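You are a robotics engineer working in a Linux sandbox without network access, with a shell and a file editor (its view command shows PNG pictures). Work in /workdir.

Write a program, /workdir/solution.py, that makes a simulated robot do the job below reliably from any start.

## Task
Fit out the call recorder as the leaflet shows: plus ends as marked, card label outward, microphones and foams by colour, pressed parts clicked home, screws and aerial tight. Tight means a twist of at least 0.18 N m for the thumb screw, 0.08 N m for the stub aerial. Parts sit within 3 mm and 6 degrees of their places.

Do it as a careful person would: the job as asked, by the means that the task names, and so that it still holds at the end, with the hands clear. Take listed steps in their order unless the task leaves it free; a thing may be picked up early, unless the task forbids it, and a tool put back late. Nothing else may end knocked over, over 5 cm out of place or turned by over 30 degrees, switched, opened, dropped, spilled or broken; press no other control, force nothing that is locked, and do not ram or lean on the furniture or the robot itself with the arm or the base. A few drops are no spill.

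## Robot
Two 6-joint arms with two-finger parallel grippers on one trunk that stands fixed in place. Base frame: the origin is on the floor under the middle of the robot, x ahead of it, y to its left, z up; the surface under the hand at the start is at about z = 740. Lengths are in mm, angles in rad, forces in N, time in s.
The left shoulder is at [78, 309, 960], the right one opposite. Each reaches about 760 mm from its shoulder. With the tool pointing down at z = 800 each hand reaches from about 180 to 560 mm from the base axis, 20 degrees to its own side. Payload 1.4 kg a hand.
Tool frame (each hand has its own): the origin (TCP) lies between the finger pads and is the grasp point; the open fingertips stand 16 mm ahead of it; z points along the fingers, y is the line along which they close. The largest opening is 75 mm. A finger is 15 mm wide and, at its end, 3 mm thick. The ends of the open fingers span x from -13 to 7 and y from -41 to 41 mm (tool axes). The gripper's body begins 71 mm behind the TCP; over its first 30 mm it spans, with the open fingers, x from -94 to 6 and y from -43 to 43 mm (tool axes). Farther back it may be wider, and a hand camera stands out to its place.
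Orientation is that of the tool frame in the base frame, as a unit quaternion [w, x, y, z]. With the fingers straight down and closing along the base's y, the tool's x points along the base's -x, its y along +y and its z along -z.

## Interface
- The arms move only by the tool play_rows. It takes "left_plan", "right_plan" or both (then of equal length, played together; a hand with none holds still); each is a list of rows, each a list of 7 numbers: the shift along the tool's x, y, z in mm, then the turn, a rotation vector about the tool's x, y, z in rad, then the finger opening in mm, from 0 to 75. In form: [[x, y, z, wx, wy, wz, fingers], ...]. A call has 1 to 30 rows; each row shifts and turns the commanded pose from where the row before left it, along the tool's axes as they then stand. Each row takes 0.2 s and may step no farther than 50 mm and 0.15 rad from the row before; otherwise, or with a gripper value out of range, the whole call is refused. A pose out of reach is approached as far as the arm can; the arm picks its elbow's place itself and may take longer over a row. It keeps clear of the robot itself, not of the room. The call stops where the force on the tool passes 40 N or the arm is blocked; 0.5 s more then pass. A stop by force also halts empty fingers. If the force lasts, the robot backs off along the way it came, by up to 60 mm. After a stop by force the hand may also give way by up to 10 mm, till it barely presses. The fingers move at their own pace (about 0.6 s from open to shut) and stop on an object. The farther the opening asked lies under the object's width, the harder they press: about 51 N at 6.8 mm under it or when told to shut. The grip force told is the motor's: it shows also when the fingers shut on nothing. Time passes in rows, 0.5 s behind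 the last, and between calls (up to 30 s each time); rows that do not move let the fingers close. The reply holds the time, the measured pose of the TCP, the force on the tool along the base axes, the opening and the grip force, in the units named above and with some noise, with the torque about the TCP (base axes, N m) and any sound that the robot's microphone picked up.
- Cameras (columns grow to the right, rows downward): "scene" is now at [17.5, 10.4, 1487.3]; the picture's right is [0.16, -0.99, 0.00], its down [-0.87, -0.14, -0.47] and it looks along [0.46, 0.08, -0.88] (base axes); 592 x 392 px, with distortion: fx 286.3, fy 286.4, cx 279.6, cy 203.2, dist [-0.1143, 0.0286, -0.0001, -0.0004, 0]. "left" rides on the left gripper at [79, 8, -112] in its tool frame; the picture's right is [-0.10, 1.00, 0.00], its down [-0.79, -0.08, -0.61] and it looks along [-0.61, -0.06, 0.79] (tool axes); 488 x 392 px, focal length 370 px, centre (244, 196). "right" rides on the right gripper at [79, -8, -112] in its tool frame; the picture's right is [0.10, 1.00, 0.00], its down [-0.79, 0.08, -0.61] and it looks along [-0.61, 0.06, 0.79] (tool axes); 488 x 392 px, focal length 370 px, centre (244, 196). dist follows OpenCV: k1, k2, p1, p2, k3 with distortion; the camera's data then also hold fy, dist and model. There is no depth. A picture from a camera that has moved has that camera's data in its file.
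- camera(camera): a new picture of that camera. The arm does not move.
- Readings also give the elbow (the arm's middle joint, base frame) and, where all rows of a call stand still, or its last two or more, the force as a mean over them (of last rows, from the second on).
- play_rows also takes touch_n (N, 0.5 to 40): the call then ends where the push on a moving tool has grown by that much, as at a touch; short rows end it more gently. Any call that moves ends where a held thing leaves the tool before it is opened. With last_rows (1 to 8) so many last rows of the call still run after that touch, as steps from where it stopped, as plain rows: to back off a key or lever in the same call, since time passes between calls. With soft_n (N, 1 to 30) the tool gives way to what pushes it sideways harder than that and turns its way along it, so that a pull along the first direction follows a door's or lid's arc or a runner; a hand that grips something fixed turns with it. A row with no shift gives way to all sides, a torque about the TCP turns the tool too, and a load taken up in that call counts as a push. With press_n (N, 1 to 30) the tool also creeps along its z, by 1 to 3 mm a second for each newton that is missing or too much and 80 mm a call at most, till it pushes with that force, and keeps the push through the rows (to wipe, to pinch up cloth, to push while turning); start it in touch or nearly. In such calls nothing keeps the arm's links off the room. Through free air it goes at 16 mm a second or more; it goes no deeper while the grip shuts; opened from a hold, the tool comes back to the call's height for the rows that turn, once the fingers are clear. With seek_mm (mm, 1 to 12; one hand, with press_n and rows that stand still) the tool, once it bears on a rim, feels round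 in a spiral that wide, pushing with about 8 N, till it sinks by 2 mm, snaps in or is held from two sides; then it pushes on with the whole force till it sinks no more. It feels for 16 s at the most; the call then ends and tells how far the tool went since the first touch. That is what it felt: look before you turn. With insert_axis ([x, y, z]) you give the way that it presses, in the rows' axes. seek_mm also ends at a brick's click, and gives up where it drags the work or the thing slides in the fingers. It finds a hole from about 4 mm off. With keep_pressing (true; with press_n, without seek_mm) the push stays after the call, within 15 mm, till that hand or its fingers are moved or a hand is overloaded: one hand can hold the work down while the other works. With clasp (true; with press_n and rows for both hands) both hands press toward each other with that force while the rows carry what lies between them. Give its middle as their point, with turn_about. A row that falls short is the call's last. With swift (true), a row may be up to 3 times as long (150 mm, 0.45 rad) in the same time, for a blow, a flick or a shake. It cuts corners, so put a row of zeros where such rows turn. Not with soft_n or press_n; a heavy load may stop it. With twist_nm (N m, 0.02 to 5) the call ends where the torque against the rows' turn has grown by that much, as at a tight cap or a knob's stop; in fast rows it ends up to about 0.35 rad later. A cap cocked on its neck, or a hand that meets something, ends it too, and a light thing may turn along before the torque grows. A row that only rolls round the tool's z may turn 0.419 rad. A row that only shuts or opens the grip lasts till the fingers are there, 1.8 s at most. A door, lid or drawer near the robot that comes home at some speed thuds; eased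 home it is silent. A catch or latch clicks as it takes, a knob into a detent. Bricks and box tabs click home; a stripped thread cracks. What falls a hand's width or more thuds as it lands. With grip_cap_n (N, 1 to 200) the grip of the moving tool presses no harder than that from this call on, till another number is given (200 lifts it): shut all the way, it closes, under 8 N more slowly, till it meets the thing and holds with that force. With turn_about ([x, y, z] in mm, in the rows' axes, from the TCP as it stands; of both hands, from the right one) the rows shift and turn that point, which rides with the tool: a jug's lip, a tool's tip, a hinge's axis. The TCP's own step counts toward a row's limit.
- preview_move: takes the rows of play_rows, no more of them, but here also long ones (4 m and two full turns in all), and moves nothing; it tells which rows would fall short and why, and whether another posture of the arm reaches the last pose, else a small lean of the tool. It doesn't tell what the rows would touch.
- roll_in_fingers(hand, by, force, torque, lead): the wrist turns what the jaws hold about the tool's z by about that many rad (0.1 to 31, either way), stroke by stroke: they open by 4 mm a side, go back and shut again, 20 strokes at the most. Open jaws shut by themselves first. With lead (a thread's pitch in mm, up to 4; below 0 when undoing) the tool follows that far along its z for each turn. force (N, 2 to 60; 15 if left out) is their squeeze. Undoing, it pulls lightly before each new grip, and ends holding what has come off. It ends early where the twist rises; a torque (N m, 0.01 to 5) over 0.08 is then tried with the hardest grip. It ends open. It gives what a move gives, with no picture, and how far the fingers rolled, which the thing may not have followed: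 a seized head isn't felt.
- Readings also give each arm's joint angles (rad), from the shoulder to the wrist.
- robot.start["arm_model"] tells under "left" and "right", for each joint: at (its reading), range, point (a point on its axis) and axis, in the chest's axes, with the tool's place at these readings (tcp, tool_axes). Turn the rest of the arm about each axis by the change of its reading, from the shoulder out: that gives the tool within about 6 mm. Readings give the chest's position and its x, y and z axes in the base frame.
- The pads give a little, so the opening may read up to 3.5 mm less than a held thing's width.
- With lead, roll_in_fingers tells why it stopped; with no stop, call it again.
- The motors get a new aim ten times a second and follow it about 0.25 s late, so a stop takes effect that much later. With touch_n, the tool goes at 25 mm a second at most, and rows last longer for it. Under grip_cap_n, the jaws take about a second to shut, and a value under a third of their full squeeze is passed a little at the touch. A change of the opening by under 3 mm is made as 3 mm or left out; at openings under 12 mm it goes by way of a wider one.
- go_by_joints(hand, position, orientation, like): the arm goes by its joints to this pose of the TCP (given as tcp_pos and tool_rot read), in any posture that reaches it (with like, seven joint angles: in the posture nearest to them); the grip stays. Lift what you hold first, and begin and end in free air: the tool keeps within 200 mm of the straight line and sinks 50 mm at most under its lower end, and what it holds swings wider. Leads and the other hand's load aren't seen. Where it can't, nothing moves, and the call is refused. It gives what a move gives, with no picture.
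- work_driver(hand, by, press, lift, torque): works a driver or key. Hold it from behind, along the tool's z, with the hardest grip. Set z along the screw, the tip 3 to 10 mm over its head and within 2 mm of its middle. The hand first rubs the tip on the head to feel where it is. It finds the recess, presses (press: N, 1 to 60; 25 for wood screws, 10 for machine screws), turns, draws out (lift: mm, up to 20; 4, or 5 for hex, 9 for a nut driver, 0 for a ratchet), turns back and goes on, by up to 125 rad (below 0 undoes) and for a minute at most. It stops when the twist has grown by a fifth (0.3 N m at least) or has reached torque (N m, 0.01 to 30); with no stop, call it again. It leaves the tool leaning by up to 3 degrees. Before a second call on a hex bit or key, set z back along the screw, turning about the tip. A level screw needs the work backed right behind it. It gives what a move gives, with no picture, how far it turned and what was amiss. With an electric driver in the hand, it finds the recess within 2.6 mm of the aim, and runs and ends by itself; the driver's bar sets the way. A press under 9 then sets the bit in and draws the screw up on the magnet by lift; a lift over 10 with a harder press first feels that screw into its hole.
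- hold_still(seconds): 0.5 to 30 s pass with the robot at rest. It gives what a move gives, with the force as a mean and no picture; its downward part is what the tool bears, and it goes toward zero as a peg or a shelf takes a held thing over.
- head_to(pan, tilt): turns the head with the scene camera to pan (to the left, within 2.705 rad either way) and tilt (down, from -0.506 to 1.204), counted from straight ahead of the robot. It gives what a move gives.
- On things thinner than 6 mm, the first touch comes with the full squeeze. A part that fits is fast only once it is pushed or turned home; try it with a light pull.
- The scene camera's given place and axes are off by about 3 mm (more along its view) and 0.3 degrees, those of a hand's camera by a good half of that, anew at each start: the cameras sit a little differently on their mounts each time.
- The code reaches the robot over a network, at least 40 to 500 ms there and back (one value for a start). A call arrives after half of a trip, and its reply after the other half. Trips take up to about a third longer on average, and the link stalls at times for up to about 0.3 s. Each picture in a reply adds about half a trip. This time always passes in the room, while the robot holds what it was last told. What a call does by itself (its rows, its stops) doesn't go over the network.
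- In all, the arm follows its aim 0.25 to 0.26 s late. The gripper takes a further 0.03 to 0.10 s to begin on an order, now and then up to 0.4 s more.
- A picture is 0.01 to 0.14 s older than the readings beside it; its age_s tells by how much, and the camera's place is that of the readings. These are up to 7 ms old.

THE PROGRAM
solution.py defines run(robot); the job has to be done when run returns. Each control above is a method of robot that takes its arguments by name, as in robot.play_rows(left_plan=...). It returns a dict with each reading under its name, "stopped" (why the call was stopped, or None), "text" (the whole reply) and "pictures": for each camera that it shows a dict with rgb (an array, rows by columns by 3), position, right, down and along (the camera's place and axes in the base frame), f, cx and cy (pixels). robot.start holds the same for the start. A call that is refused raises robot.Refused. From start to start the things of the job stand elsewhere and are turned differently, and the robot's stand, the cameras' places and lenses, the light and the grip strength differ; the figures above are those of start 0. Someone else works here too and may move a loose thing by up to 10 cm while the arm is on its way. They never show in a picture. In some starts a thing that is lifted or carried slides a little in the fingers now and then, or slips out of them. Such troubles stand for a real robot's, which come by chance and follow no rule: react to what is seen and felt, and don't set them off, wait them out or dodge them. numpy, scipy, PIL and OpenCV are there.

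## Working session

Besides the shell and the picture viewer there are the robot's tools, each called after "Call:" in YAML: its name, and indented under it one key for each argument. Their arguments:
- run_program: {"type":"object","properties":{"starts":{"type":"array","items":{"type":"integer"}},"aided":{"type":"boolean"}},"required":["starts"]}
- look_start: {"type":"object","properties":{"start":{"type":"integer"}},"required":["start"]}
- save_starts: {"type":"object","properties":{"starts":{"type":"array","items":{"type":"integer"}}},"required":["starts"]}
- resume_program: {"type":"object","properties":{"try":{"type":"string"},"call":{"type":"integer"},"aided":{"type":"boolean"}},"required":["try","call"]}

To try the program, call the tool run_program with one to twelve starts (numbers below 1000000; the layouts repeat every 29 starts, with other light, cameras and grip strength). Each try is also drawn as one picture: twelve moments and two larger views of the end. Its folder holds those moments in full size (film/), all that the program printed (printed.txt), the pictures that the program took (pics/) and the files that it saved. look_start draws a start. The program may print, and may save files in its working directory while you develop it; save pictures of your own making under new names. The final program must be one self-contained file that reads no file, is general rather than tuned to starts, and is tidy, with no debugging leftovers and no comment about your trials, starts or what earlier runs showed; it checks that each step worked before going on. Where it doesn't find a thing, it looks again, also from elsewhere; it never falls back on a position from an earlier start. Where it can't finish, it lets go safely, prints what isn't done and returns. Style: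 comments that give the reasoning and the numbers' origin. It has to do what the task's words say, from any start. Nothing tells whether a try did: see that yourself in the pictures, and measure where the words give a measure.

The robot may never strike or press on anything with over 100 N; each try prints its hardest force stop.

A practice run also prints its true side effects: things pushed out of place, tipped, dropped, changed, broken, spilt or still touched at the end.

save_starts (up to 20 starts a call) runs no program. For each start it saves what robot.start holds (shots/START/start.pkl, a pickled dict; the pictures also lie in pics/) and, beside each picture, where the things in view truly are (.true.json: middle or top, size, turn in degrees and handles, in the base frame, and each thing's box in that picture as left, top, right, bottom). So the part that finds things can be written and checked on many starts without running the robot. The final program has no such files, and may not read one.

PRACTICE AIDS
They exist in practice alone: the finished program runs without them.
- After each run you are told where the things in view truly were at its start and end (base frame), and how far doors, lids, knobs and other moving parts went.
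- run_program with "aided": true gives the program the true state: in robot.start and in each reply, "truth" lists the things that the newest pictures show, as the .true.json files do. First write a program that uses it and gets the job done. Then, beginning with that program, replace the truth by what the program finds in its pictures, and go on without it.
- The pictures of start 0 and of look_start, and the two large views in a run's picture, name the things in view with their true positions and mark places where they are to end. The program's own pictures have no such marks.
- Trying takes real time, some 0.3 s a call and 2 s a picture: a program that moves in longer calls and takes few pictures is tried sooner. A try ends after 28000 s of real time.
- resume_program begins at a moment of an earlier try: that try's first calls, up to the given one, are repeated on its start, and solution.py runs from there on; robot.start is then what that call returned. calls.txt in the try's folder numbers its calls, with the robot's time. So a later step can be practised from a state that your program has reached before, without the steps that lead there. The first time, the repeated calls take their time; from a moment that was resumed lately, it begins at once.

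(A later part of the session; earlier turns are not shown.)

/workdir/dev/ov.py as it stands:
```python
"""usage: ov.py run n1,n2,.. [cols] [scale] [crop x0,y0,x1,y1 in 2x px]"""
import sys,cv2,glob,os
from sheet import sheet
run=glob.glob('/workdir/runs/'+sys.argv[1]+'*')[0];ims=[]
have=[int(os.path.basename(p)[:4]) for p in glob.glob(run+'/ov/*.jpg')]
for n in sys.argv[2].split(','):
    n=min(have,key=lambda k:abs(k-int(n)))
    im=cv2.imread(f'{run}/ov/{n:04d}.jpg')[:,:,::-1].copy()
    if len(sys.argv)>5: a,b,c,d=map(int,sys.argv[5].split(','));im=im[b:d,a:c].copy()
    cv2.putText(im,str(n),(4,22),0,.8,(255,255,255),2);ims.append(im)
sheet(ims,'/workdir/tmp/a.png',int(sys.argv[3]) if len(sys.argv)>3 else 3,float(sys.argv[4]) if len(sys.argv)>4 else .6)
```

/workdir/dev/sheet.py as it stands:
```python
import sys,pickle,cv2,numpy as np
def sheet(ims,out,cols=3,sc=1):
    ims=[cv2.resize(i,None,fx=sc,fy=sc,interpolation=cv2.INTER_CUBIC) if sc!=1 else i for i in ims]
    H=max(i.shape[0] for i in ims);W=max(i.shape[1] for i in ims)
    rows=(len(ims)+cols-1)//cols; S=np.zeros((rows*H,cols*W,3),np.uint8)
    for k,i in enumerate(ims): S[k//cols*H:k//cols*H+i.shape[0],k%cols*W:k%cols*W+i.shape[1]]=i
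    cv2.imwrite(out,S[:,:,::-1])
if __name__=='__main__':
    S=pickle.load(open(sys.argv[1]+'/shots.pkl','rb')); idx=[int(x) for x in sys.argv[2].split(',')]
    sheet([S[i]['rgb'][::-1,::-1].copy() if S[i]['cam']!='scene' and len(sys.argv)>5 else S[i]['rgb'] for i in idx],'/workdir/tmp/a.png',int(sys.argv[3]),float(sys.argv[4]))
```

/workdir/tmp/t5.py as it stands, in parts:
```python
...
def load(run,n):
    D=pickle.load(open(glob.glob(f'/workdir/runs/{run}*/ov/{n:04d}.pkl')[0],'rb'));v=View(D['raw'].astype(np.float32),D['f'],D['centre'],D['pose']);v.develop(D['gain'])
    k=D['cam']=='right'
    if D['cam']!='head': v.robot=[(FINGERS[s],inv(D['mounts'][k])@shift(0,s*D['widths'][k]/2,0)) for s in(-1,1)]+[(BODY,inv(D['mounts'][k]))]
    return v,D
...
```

Call:
run_program:
  starts: [30,43,45,55]
  aided: true

```text
start 30: the program ran to its end; ended at 337 s after 245 calls; force stops 0; side effects: none; picture: runs/017_start30/film.png
truly, at the start (base frame, mm): recorder case middle [422.0, 4.0, 764.0], turned -72.0 degrees; drier canister middle [492.0, 211.0, 764.0], turned 74.0 degrees; recorder lid middle [683.0, 143.0, 760.0], turned 98.0 degrees; recorder cell middle [349.0, 271.0, 753.0], turned 112.0 degrees; recorder cell middle [401.0, 369.0, 753.0], turned 142.0 degrees; recorder cell middle [472.0, 404.0, 758.0], turned 110.0 degrees; recorder cell middle [613.0, -18.0, 753.0], turned 174.0 degrees; memory card middle [484.0, 351.0, 765.0], turned -88.0 degrees; thumb screw middle [435.0, -328.0, 770.0], turned -65.0 degrees; thumb screw middle [460.0, -383.0, 770.0], turned -65.0 degrees; stub aerial middle [510.0, -343.0, 804.0], turned -65.0 degrees; red microphone middle [636.0, -117.0, 750.0], turned -36.0 degrees; yellow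 microphone middle [598.0, -176.0, 750.0], turned 13.0 degrees; red foam windshield middle [382.0, -220.0, 790.0], turned -65.0 degrees; yellow foam windshield middle [407.0, -275.0, 790.0], turned -65.0 degrees; drilled block middle [450.0, -288.0, 759.0], turned -65.0 degrees
truly, at the end (base frame, mm): recorder case middle [422.0, 4.0, 764.0], turned -72.0 degrees; recorder lid middle [683.0, 143.0, 760.0], turned 98.0 degrees; recorder cell middle [349.0, 271.0, 753.0], turned 112.0 degrees; recorder cell middle [401.0, 369.0, 753.0], turned 142.0 degrees; recorder cell middle [472.0, 404.0, 758.0], turned 110.0 degrees; recorder cell middle [613.0, -18.0, 753.0], turned 174.0 degrees; memory card middle [484.0, 351.0, 765.0], turned -88.0 degrees; thumb screw middle [435.0, -328.0, 770.0], turned -65.0 degrees; thumb screw middle [460.0, -383.0, 770.0], turned -65.0 degrees; stub aerial middle [510.0, -343.0, 804.0], turned -65.0 degrees; red microphone middle [636.0, -117.0, 750.0], turned -36.0 degrees; yellow microphone middle [598.0, -176.0, 750.0], turned 13.0 degrees; red foam windshield middle [382.0, -220.0, 790.0], turned -65.0 degrees; yellow foam windshield middle [407.0, -275.0, 790.0], turned -65.0 degrees; drilled block middle [450.0, -288.0, 759.0], turned -65.0 degrees; cell board middle [522.0, 274.0, 750.0], turned -88.0 degrees

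start 43: the program ran to its end; ended at 327 s after 242 calls; force stops 0; side effects: none; picture: runs/017_start43/film.png
truly, at the start (base frame, mm): recorder case middle [629.0, -104.0, 764.0], turned -115.0 degrees; drier canister middle [536.0, 172.0, 764.0], turned -19.0 degrees; recorder lid middle [665.0, 196.0, 760.0], turned -104.0 degrees; recorder cell middle [352.0, -38.0, 753.0], turned 53.0 degrees; recorder cell middle [318.0, 176.0, 753.0], turned 5.0 degrees; recorder cell middle [404.0, -112.0, 753.0], turned -40.0 degrees; recorder cell middle [344.0, 225.0, 753.0], turned 170.0 degrees; memory card middle [439.0, 241.0, 765.0], turned -92.0 degrees; thumb screw middle [246.0, -327.0, 753.0], turned -125.0 degrees; thumb screw middle [387.0, -479.0, 752.0], turned 162.0 degrees; stub aerial middle [500.0, -455.0, 804.0], turned -84.0 degrees; red microphone middle [580.0, -296.0, 750.0], turned -121.0 degrees; yellow microphone middle [544.0, -411.0, 750.0], turned 2.0 degrees; red foam windshield middle [418.0, -298.0, 790.0], turned -84.0 degrees; yellow foam windshield middle [424.0, -358.0, 790.0], turned -84.0 degrees; cell board middle [472.0, 162.0, 750.0], turned -92.0 degrees
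truly, at the end (base frame, mm): recorder case middle [629.0, -104.0, 764.0], turned -115.0 degrees; drier canister middle [536.0, 172.0, 764.0], turned -19.0 degrees; recorder lid middle [665.0, 196.0, 760.0], turned -104.0 degrees; recorder cell middle [352.0, -38.0, 753.0], turned 53.0 degrees; recorder cell middle [318.0, 176.0, 753.0], turned 5.0 degrees; recorder cell middle [404.0, -112.0, 753.0], turned -40.0 degrees; recorder cell middle [344.0, 225.0, 753.0], turned 170.0 degrees; memory card middle [439.0, 241.0, 765.0], turned -92.0 degrees; thumb screw middle [246.0, -327.0, 753.0], turned -125.0 degrees; thumb screw middle [387.0, -479.0, 752.0], turned 162.0 degrees; stub aerial middle [500.0, -455.0, 804.0], turned -84.0 degrees; red microphone middle [580.0, -296.0, 750.0], turned -121.0 degrees; yellow microphone middle [544.0, -411.0, 750.0], turned 2.0 degrees; red foam windshield middle [418.0, -298.0, 790.0], turned -84.0 degrees; yellow foam windshield middle [424.0, -358.0, 790.0], turned -84.0 degrees; cell board middle [472.0, 162.0, 750.0], turned -92.0 degrees

start 45: the program ran to its end; ended at 440 s after 249 calls; force stops 0; side effects: none; picture: runs/017_start45/film.png
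truly, at the start (base frame, mm): recorder case middle [528.0, -6.0, 764.0], turned -89.0 degrees; drier canister middle [575.0, 297.0, 764.0], turned 158.0 degrees; recorder lid middle [723.0, 128.0, 760.0], turned 99.0 degrees; recorder cell middle [387.0, -57.0, 753.0], turned -79.0 degrees; recorder cell middle [406.0, 303.0, 753.0], turned -73.0 degrees; recorder cell middle [481.0, 451.0, 753.0], turned -169.0 degrees; recorder cell middle [679.0, 298.0, 753.0], turned -150.0 degrees; memory card middle [485.0, 371.0, 765.0], turned -92.0 degrees; thumb screw middle [470.0, -310.0, 770.0], turned -92.0 degrees; thumb screw middle [382.0, -355.0, 753.0], turned -178.0 degrees; stub aerial middle [530.0, -358.0, 804.0], turned -92.0 degrees; red microphone middle [615.0, -189.0, 750.0], turned -155.0 degrees; yellow microphone middle [532.0, -253.0, 790.0], turned -92.0 degrees; red foam windshield middle [471.0, -190.0, 790.0], turned -92.0 degrees; yellow foam windshield middle [469.0, -250.0, 790.0], turned -92.0 degrees; cell board middle [517.0, 291.0, 750.0], turned -92.0 degrees
truly, at the end (base frame, mm): recorder case middle [528.0, -6.0, 764.0], turned -89.0 degrees; drier canister middle [575.0, 297.0, 764.0], turned 158.0 degrees; recorder lid middle [723.0, 128.0, 760.0], turned 99.0 degrees; recorder cell middle [387.0, -57.0, 753.0], turned -79.0 degrees; recorder cell middle [406.0, 303.0, 753.0], turned -73.0 degrees; recorder cell middle [481.0, 451.0, 753.0], turned -169.0 degrees; recorder cell middle [679.0, 298.0, 753.0], turned -150.0 degrees; memory card middle [485.0, 371.0, 765.0], turned -92.0 degrees; thumb screw middle [470.0, -310.0, 770.0], turned -92.0 degrees; thumb screw middle [382.0, -355.0, 753.0], turned -178.0 degrees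; stub aerial middle [530.0, -358.0, 804.0], turned -92.0 degrees; red microphone middle [615.0, -189.0, 750.0], turned -155.0 degrees; yellow microphone middle [532.0, -253.0, 790.0], turned -92.0 degrees; red foam windshield middle [471.0, -190.0, 790.0], turned -92.0 degrees; yellow foam windshield middle [469.0, -250.0, 790.0], turned -92.0 degrees; drilled block middle [501.0, -281.0, 759.0], turned -92.0 degrees

start 55: the program ran to its end; ended at 357 s after 246 calls; force stops 0; side effects: none; picture: runs/017_start55/film.png
truly, at the start (base frame, mm): recorder case middle [420.0, -34.0, 764.0], turned -86.0 degrees; drier canister middle [299.0, 176.0, 755.0], turned 40.0 degrees; recorder lid middle [692.0, 275.0, 760.0], turned 89.0 degrees; recorder cell middle [555.0, -7.0, 753.0], turned -3.0 degrees; recorder cell middle [636.0, -81.0, 753.0], turned -173.0 degrees; recorder cell middle [574.0, 293.0, 762.0], turned -131.0 degrees; recorder cell middle [525.0, 411.0, 753.0], turned 21.0 degrees; memory card middle [480.0, 293.0, 765.0], turned -90.0 degrees; thumb screw middle [488.0, -351.0, 770.0], turned -90.0 degrees; thumb screw middle [268.0, -303.0, 753.0], turned 117.0 degrees; stub aerial middle [550.0, -396.0, 804.0], turned -90.0 degrees; red microphone middle [658.0, -211.0, 750.0], turned 118.0 degrees; yellow microphone middle [610.0, -294.0, 750.0], turned -152.0 degrees; red foam windshield middle [485.0, -231.0, 790.0], turned -90.0 degrees; yellow foam windshield middle [485.0, -291.0, 790.0], turned -90.0 degrees; drilled block middle [518.0, -321.0, 759.0], turned -90.0 degrees
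truly, at the end (base frame, mm): recorder case middle [420.0, -34.0, 764.0], turned -86.0 degrees; drier canister middle [299.0, 176.0, 755.0], turned 40.0 degrees; recorder lid middle [692.0, 275.0, 760.0], turned 89.0 degrees; recorder cell middle [555.0, -7.0, 753.0], turned -3.0 degrees; recorder cell middle [636.0, -81.0, 753.0], turned -173.0 degrees; recorder cell middle [574.0, 293.0, 762.0], turned -131.0 degrees; recorder cell middle [525.0, 411.0, 753.0], turned 21.0 degrees; memory card middle [480.0, 293.0, 765.0], turned -90.0 degrees; thumb screw middle [488.0, -351.0, 770.0], turned -90.0 degrees; thumb screw middle [268.0, -303.0, 753.0], turned 117.0 degrees; stub aerial middle [550.0, -396.0, 804.0], turned -90.0 degrees; red microphone middle [658.0, -211.0, 750.0], turned 118.0 degrees; yellow microphone middle [610.0, -294.0, 750.0], turned -152.0 degrees; red foam windshield middle [485.0, -231.0, 790.0], turned -90.0 degrees; yellow foam windshield middle [485.0, -291.0, 790.0], turned -90.0 degrees; drilled block middle [518.0, -321.0, 759.0], turned -90.0 degrees
```

```bash
cd /workdir && cat > tmp/f1.py <<'E'
import sys,glob;sys.path.insert(0,'/workdir/dev')
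from p4_arm import *
np.set_printoptions(precision=1,suppress=True,linewidth=200)
for run in sorted(glob.glob('runs/017*')):
    D=np.load(run+'/fr.npy')
    for a in (0,1):
        d=D[:,a];t,rest,aim,q=d[:,0],d[:,1],d[:,2:8],d[:,8:14]
        dq=np.diff(q,axis=0)*1e3;da=np.diff(aim,axis=0)*1e3;lag=(aim-q)[1:]*1e3
        big=np.abs(da).max(1)>150;idle=np.abs(da).max(1)<1e-6
        print(run,a)
        for j in range(6):
            up=(dq[:,j]>2)&~big&~idle;dn=(dq[:,j]<-2)&~big&~idle;st=(np.abs(dq[:,j])<1)&~big&~idle
            B=big&(np.abs(da[:,j])>60);s=np.sign(da[B,j])
            print(f'  j{j+1} up {lag[up,j].mean():5.1f}+-{lag[up,j].std():4.1f} dn {lag[dn,j].mean():5.1f}+-{lag[dn,j].std():4.1f} stuck range',np.percentile(lag[st,j],[2,98]),f'big up {lag[B,j][s>0].mean():5.1f}+-{lag[B,j][s>0].std():4.1f} dn {lag[B,j][s<0].mean():5.1f}+-{lag[B,j][s<0].std():4.1f} creep {np.abs(dq[idle,j]).mean():.1f}')
E
python tmp/f1.py
```

```text
runs/017_start30 0
  j1 up   5.6+- 2.3 dn  -5.7+- 2.4 stuck range [-9.9  8.3] big up   5.3+- 1.4 dn  -5.5+- 1.6 creep 0.4
  j2 up  17.5+- 5.1 dn -17.9+- 6.0 stuck range [-29.7  25.8] big up  22.2+- 5.0 dn -16.6+- 3.6 creep 1.0
  j3 up  11.5+- 4.7 dn -16.2+- 4.5 stuck range [-25.4  17.3] big up  14.1+- 2.7 dn -21.8+- 5.1 creep 0.7
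  j4 up  10.3+- 5.4 dn -13.5+- 3.8 stuck range [-18.9  17.6] big up  12.0+- 3.0 dn -14.5+- 2.3 creep 1.4
  j5 up  13.9+- 3.8 dn -13.2+- 3.8 stuck range [-20.7  17.2] big up  15.0+- 2.0 dn -17.0+- 2.4 creep 0.7
  j6 up   8.2+- 4.7 dn  -8.9+- 3.1 stuck range [-12.5   9.8] big up  11.1+- 2.7 dn -11.1+- 1.9 creep 0.9
runs/017_start30 1
  j1 up   4.4+- 1.7 dn  -6.3+- 2.2 stuck range [-9.3  6.4] big up   4.3+- 1.8 dn  -7.8+- 2.2 creep 0.4
  j2 up  13.6+- 7.4 dn -20.4+- 5.8 stuck range [-31.1  20.7] big up  20.6+- 3.8 dn -21.5+- 5.7 creep 0.5
  j3 up  11.6+- 7.8 dn -12.6+- 8.8 stuck range [-21.   19.1] big up  17.6+- 2.8 dn -21.0+- 4.5 creep 0.6
  j4 up   9.8+- 5.2 dn -11.5+- 6.3 stuck range [-18.1  11.9] big up   9.1+- 2.6 dn -13.4+- 4.8 creep 0.8
  j5 up  13.3+- 3.9 dn -11.3+- 5.4 stuck range [-15.7  19.4] big up  18.0+- 4.9 dn -15.0+- 2.7 creep 1.1
  j6 up  13.6+- 3.3 dn  -8.3+- 3.7 stuck range [-11.5  17.1] big up  15.1+- 2.6 dn -11.9+- 4.7 creep 0.9
runs/017_start43 0
  j1 up   6.1+- 2.3 dn  -4.8+- 2.7 stuck range [-9.1  8.9] big up   6.5+- 2.0 dn  -5.3+- 2.2 creep 0.5
  j2 up  19.0+- 3.9 dn -14.9+- 5.9 stuck range [-18.8  22.9] big up  20.2+- 3.3 dn -14.8+- 2.3 creep 0.7
  j3 up   4.5+- 5.5 dn -19.0+- 5.3 stuck range [-30.7  12.1] big up   6.5+- 5.3 dn -23.2+- 4.7 creep 0.7
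  j4 up  14.6+- 4.1 dn  -9.6+- 5.6 stuck range [-17.7  20.3] big up  14.4+- 4.0 dn -14.4+- 4.4 creep 0.7
  j5 up  11.7+- 4.1 dn -13.0+- 3.6 stuck range [-18.6  13.2] big up  15.9+- 3.7 dn -16.4+- 1.2 creep 0.3
  j6 up   7.2+- 3.8 dn  -9.4+- 3.3 stuck range [-12.6  15.3] big up   9.2+- 3.5 dn -10.8+- 2.7 creep 0.6
runs/017_start43 1
  j1 up   5.9+- 3.9 dn  -6.1+- 3.1 stuck range [-9.6 10.8] big up   6.5+- 1.3 dn  -6.6+- 1.9 creep 0.4
  j2 up  14.6+- 5.3 dn -22.4+- 6.1 stuck range [-31.4  19. ] big up  17.7+- 4.6 dn -20.5+- 2.0 creep 0.4
  j3 up  10.2+- 5.5 dn -18.5+- 5.2 stuck range [-24.4  16.8] big up   8.2+- 5.0 dn -19.5+- 5.5 creep 0.8
  j4 up  14.4+- 5.1 dn  -9.8+- 4.9 stuck range [-15.5  16.4] big up  16.6+- 6.4 dn  -5.5+- 4.6 creep 0.7
  j5 up  12.3+- 3.7 dn -13.7+- 3.7 stuck range [-18.2  15.7] big up  15.4+- 4.0 dn -16.8+- 4.1 creep 0.7
  j6 up   7.1+- 3.7 dn -10.0+- 3.5 stuck range [-17.   10.4] big up  10.5+- 4.0 dn -13.5+- 1.8 creep 0.5
runs/017_start45 0
  j1 up   4.5+- 2.2 dn  -6.5+- 2.9 stuck range [-10.    8.2] big up   3.6+- 2.4 dn  -8.7+- 2.3 creep 0.5
  j2 up  19.0+- 5.8 dn -21.4+- 5.2 stuck range [-25.2  26.1] big up  23.4+- 2.7 dn -19.8+- 4.7 creep 0.5
  j3 up  11.3+- 4.3 dn -13.6+- 5.1 stuck range [-20.8  15.3] big up  13.6+- 4.0 dn -18.0+- 3.9 creep 0.7
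  j4 up   6.5+- 3.9 dn -13.7+- 4.9 stuck range [-21.   10.3] big up   7.9+- 3.7 dn -15.3+- 2.4 creep 1.0
  j5 up  12.2+- 2.6 dn -13.0+- 3.4 stuck range [-19.   16.5] big up  16.6+- 4.8 dn -14.8+- 2.4 creep 0.6
  j6 up  10.6+- 3.2 dn -10.0+- 3.6 stuck range [-14.2  15.2] big up  14.1+- 1.5 dn -12.2+- 2.7 creep 0.7
runs/017_start45 1
  j1 up   4.6+- 2.5 dn  -5.8+- 2.2 stuck range [-10.1   9.1] big up   5.2+- 3.0 dn  -7.0+- 2.2 creep 0.4
  j2 up  14.8+- 5.6 dn -21.3+- 7.6 stuck range [-29.3  17.3] big up  16.3+- 3.7 dn -17.0+- 4.5 creep 0.8
  j3 up  12.4+- 4.5 dn -10.7+- 9.6 stuck range [-16.4  19.9] big up  15.1+- 3.0 dn -11.3+- 4.4 creep 1.1
  j4 up   8.5+- 5.8 dn -11.0+- 5.9 stuck range [-14.4  19.8] big up   5.7+- 3.9 dn -16.3+- 6.4 creep 1.1
  j5 up  13.3+- 4.4 dn -11.7+- 3.3 stuck range [-14.7  22. ] big up  15.6+- 4.7 dn -13.0+- 3.2 creep 0.7
  j6 up   9.9+- 3.1 dn  -6.9+- 4.0 stuck range [-11.8  15.1] big up  12.1+- 2.6 dn  -8.8+- 1.5 creep 0.8
runs/017_start55 0
  j1 up   6.3+- 2.7 dn  -4.2+- 2.2 stuck range [-7.3  9.8] big up   6.8+- 1.1 dn  -5.5+- 1.7 creep 0.2
  j2 up  18.5+- 5.9 dn -22.3+- 4.7 stuck range [-27.7  24. ] big up  21.2+- 4.9 dn -21.4+- 2.4 creep 0.5
  j3 up  11.7+- 5.2 dn -13.4+- 7.4 stuck range [-20.5  19.6] big up  17.6+- 2.3 dn -16.9+-12.1 creep 0.6
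  j4 up   8.2+- 7.2 dn -13.2+- 4.2 stuck range [-18.   16.7] big up   9.8+- 2.5 dn -15.3+- 4.9 creep 1.3
  j5 up  11.0+- 2.9 dn -12.7+- 3.8 stuck range [-16.7  12. ] big up  11.4+- 2.6 dn -18.9+- 3.5 creep 0.4
  j6 up  10.3+- 4.0 dn -11.4+- 2.5 stuck range [-14.4  13.2] big up  10.8+- 2.1 dn -12.3+- 2.2 creep 0.6
runs/017_start55 1
  j1 up   5.4+- 2.4 dn  -4.5+- 2.6 stuck range [-8.1  6.8] big up   3.8+- 2.5 dn  -4.2+- 3.3 creep 0.4
  j2 up  16.1+- 6.3 dn -20.8+- 6.9 stuck range [-33.9  24.4] big up  18.9+- 4.6 dn -24.1+- 5.1 creep 0.8
  j3 up   8.3+- 7.1 dn -12.9+- 6.8 stuck range [-20.5  16.7] big up  13.5+- 5.4 dn -16.4+- 5.8 creep 0.7
  j4 up  11.8+- 3.9 dn  -9.7+- 5.0 stuck range [-15.5  19.5] big up  12.3+- 3.7 dn -16.4+- 6.8 creep 1.2
  j5 up  13.7+- 4.0 dn -13.6+- 5.3 stuck range [-14.6  16.7] big up  16.3+- 5.0 dn -13.7+- 2.0 creep 0.6
  j6 up   8.4+- 2.8 dn  -9.0+- 3.5 stuck range [-15.3  11.2] big up  10.1+- 3.8 dn  -8.7+- 3.4 creep 0.9
```

```bash
cd /workdir && cat > tmp/f2.py <<'E'
import sys,glob;sys.path.insert(0,'/workdir/dev')
from p4_arm import *
np.set_printoptions(precision=1,suppress=True,linewidth=220)
D=np.load('runs/017_start30/fr.npy');d=D[:,1];t,rest,aim,q=d[:,0],d[:,1],d[:,2:8],d[:,8:14]
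for k in range(34,69):
    print(int(rest[k]),' | '.join(f'{(aim[k,j]-aim[k-1,j])*1e3:5.0f} {(q[k,j]-q[k-1,j])*1e3:6.1f} {(aim[k,j]-q[k,j])*1e3:5.1f}' for j in range(6)))
E
python tmp/f2.py
```

```text
2    -8   -5.4   3.0 |  -835 -835.5 -16.9 |  1269 1233.2  17.9 |  -568 -540.3 -16.9 |  -310 -307.5 -15.6 |   546  545.8  13.4
1   -24  -10.3 -11.0 |   -10  -12.7 -14.2 |     0    3.2  14.7 |    49   18.2  14.1 |    38    5.7  16.6 |   -23   -5.2  -4.8
1     0   -1.7  -9.3 |     0   -0.1 -14.1 |   -42   -7.4 -19.8 |   -41  -14.2 -12.6 |     0    1.8  14.7 |     0   -1.8  -3.0
1   -14  -17.4  -5.6 |   -31  -29.5 -15.1 |    44    6.7  17.4 |    43   16.0  14.3 |   -31   -2.0 -14.3 |    -9   -0.2 -12.0
1    25   10.0   9.3 |     0   -2.4 -12.7 |   -38   -0.0 -21.0 |   -45  -18.9 -12.3 |    30    3.7  12.1 |    38   15.7  10.6
1   -21   -7.5  -3.8 |    51   30.6   8.0 |     0   -4.6 -16.5 |    29    4.7  12.5 |   -21   -1.8  -7.2 |     0    1.6   9.0
4     0   -0.7  -3.1 |     0    0.1   7.9 |     0   -0.5 -15.9 |     0   -0.2  12.7 |     0    0.3  -7.5 |     0    0.3   8.7
1    26   17.7   5.5 |    36   32.1  11.9 |     0   -2.4 -13.6 |    11    6.9  17.3 |    16   -0.3   8.4 |   -20   -0.1 -11.2
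1   -15   -4.0  -5.8 |     0    4.7   7.3 |     3   -0.3 -10.4 |    10    9.2  18.2 |    13    5.8  15.9 |    25    3.3  11.0
1   -17  -17.2  -5.6 |    12   13.7   6.0 |    -8   -4.4 -13.6 |     0   10.4   7.9 |   -44   -7.7 -19.9 |   -20   -3.3  -5.9
1    12    5.2   1.4 |    13   11.0   8.1 |   -15  -12.5 -16.6 |     9    7.3  10.0 |    33    0.7  12.7 |   -13  -10.2  -8.7
1     0   -0.5   1.9 |   -41  -16.6 -16.3 |    -5   -3.2 -18.1 |     5    2.9  12.5 |     0    4.1   8.6 |    21    2.9   9.2
4     0    0.3   1.6 |     0    0.2 -16.5 |     0   -0.5 -17.6 |     0    0.6  11.9 |     0    0.2   8.4 |     0    0.7   8.4
1     0   -0.5   2.1 |   -15  -14.5 -17.3 |    48   16.3  14.1 |     8    7.2  13.2 |     0    0.3   8.1 |    -1    1.6   6.1
1     6    2.8   5.7 |    45   15.3  12.6 |   -28   -1.6 -12.7 |     0    2.2  10.9 |   -26   -1.5 -16.2 |    19   13.7  11.7
1     0    0.6   5.1 |    17   24.7   5.0 |    -6   -2.3 -16.4 |   -28   -3.7 -13.2 |     0   -0.5 -15.7 |     0    0.0  11.7
1     0    0.9   4.2 |     2    0.3   6.2 |     0   -0.3 -16.1 |     3   -0.9  -8.9 |    -6   -8.4 -13.3 |   -23   -3.8  -7.7
2  -131 -120.3  -6.8 |     3    8.8   0.1 |   207  177.4  13.9 |   207  187.4  11.0 |  -222 -214.9 -20.5 |  1973 1951.5  13.8
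1     0    1.3  -8.1 |     0   -1.3   1.4 |   -38   -6.9 -17.1 |   -28   -5.8 -10.8 |    46    8.0  17.2 |     0    3.8  10.0
1   -14  -12.3  -9.5 |     0    0.9   0.5 |     0   -4.3 -12.8 |    28    7.1  10.4 |     0    3.8  13.4 |    -1   -1.6  10.7
1    -9  -10.9  -7.8 |    29   23.3   6.5 |    36    5.7  17.2 |   -34   -8.0 -15.2 |     7    7.0  13.8 |   -30   -8.9 -10.2
1    16    6.0   2.6 |    30   33.2   3.4 |   -42  -12.5 -12.1 |    -5   -5.3 -15.2 |     0    0.7  13.1 |     0   -5.0  -5.2
1   -23   -9.6 -11.2 |     0    1.6   1.8 |    35    8.7  14.6 |     0   -2.5 -12.8 |   -27   -1.8 -12.2 |    -8   -8.8  -4.7
4     0   -1.1 -10.0 |     0   -0.2   2.0 |     0    0.0  14.5 |     0   -0.0 -12.7 |     0    0.3 -12.5 |     0   -0.2  -4.4
1    -8  -10.5  -8.0 |   -47  -36.5  -8.5 |   -39   -7.1 -17.7 |    44   17.8  13.5 |    38   11.6  14.2 |     0   -1.3  -3.1
1    -6   -5.6  -8.1 |   -16   -0.5 -24.0 |    -1   -7.7 -11.0 |     0    9.6   4.0 |     0    1.7  12.5 |    13   -0.1   9.7
1     3   -0.1  -5.4 |    -6  -16.1 -13.9 |   -17   -8.0 -20.2 |    27   18.7  12.6 |     5    1.7  16.3 |     0    1.5   8.2
1    -1    0.2  -6.7 |    56   31.8  10.0 |     8   -3.8  -8.5 |     0    6.7   6.0 |   -38   -2.1 -19.8 |     4    5.2   7.2
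1    19    5.8   7.0 |     0    0.3   9.7 |    27    5.7  13.0 |    10    5.1  11.1 |     6   -1.4 -12.9 |   -34  -12.2 -14.7
4     0    0.8   6.2 |     0   -0.1   9.8 |     0    0.4  12.6 |     0    0.4  10.8 |     0    0.2 -13.1 |     0   -2.1 -12.6
1   -18   -4.7  -7.0 |     8    7.3  10.2 |    12   13.9  10.8 |     2    2.9   9.6 |     0    0.4 -13.5 |     2   -3.1  -7.5
1    26   17.2   1.9 |     0    7.2   3.0 |   -35  -14.9  -9.5 |   -41  -12.0 -19.6 |     0   -0.1 -13.4 |    31    5.2  18.1
1     7    3.9   5.5 |   -46  -26.0 -17.1 |     0    2.1 -11.6 |     0  -10.7  -9.0 |    41   13.9  13.4 |   -43  -15.0 -10.0
1     0    2.6   2.9 |    36   14.5   4.1 |    -3   -2.8 -12.0 |    36   19.1   8.5 |     0    0.3  13.1 |    -3   -4.0  -8.6
2   110  107.0   6.0 |  -218 -201.0 -12.5 |  -215 -203.8 -23.5 |   -72  -56.7  -6.8 |   133  135.4  10.4 | -3418 -3408.0 -18.4
```

```bash
cd /workdir; python dev/ov.py 014_start43 326,429,473,176,596,821 3 0.55
```

```text
(no output)
```

View /workdir/tmp/a.png

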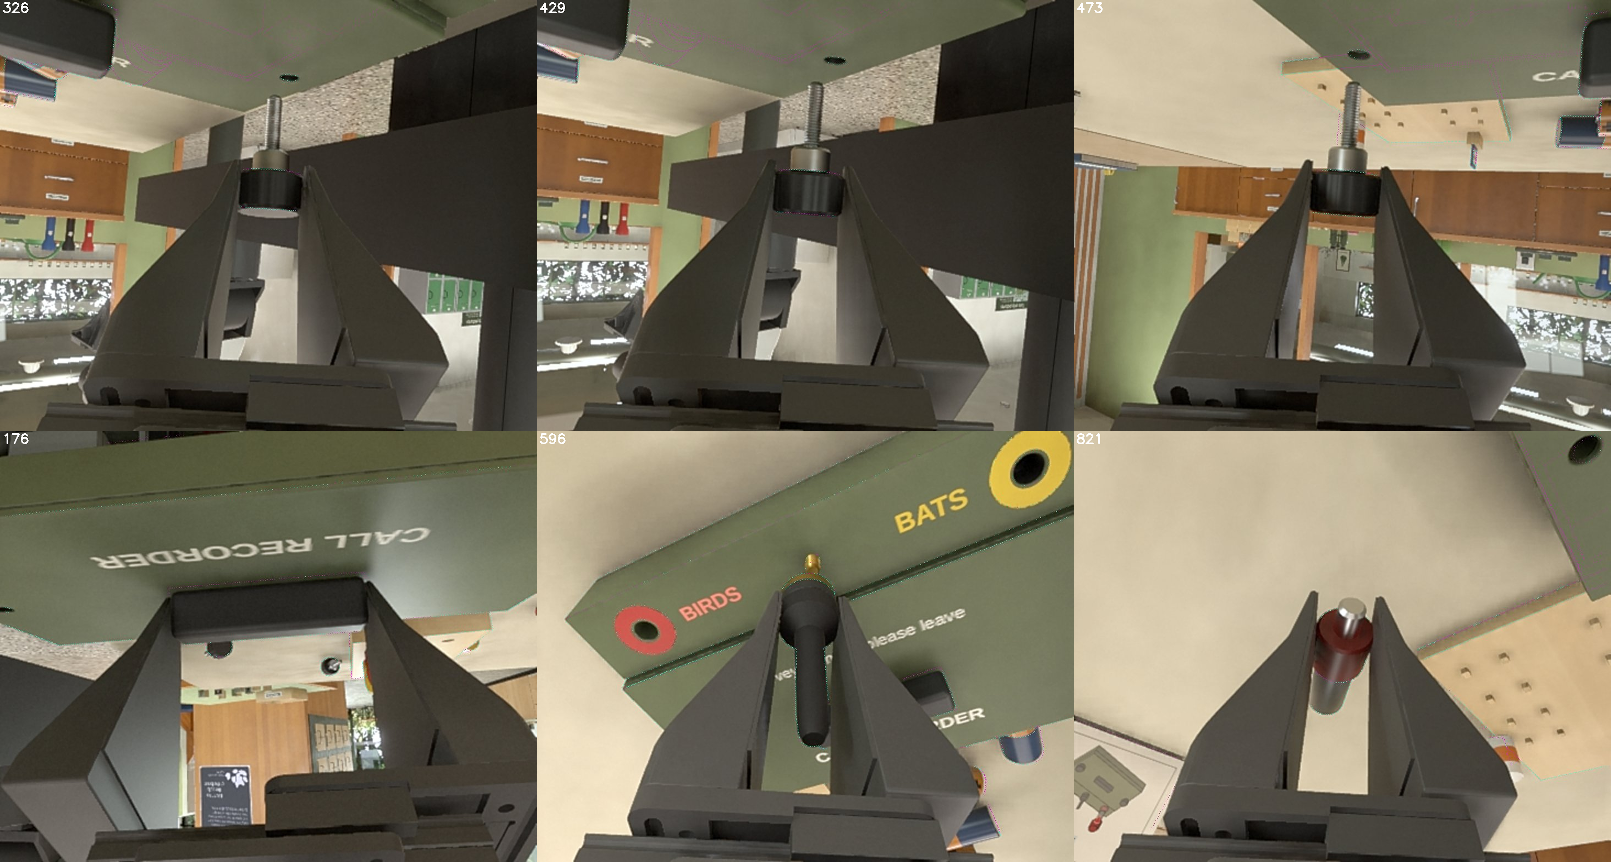

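```bash
cd /workdir && ls tmp/*.png | head -60 | tr '\n' ' '; python - <<'E'
import json,glob
ys=[]
for k in range(29):
    f=sorted(glob.glob(f'shots/{k}/pics/*scene*.true.json'))
    d=json.load(open(f[0]));d=d if isinstance(d,list) else d.get('things',d)
    if k==0: print({kk for t in d for kk in t})
    ys.append([t['yaw'] for t in d if 'lid' in t['name']])
print(ys)
E
```

```text
tmp/a.png tmp/b.png tmp/f_left.png tmp/f_right.png tmp/s1.png tmp/s2.png tmp/s3.png tmp/sheet0.png tmp/sheet1.png tmp/sheet2.png tmp/sheet3.png tmp/sheet4.png {'foot_top_z', 'box', 'centre', 'yaw', 'tilt', 'size', 'name'}
[[-74.0], [98.0], [-81.0], [-86.0], [90.0], [-179.0], [161.0], [-120.0], [-96.0], [-106.0], [-177.0], [-81.0], [-101.0], [32.0], [-104.0], [-106.0], [99.0], [92.0], [22.0], [-77.0], [85.0], [-82.0], [-109.0], [-4.0], [-74.0], [-80.0], [89.0], [-174.0], [104.0]]
```

```bash
cd /workdir; ls; ls dev; wc -l dev/p*.py
```

```text
dev
pics
runs
shots
solution.py
start0
tmp
__pycache__
ba.py
base0.py
drv1.py
dv.py
gm.py
gm2.py
hx.py
old_p3.py
old_p4.py
ov.py
p1_math.py
p2_models.py
p3_vision.py
p4_arm.py
p5_world.py
p6_plan.py
p7_hands.py
p8_job.py
sheet.py
tw.py
   166 dev/p1_math.py
   180 dev/p2_models.py
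   342 dev/p3_vision.py
   390 dev/p4_arm.py
   334 dev/p5_world.py
   167 dev/p6_plan.py
   267 dev/p7_hands.py
   367 dev/p8_job.py
  2213 total
```

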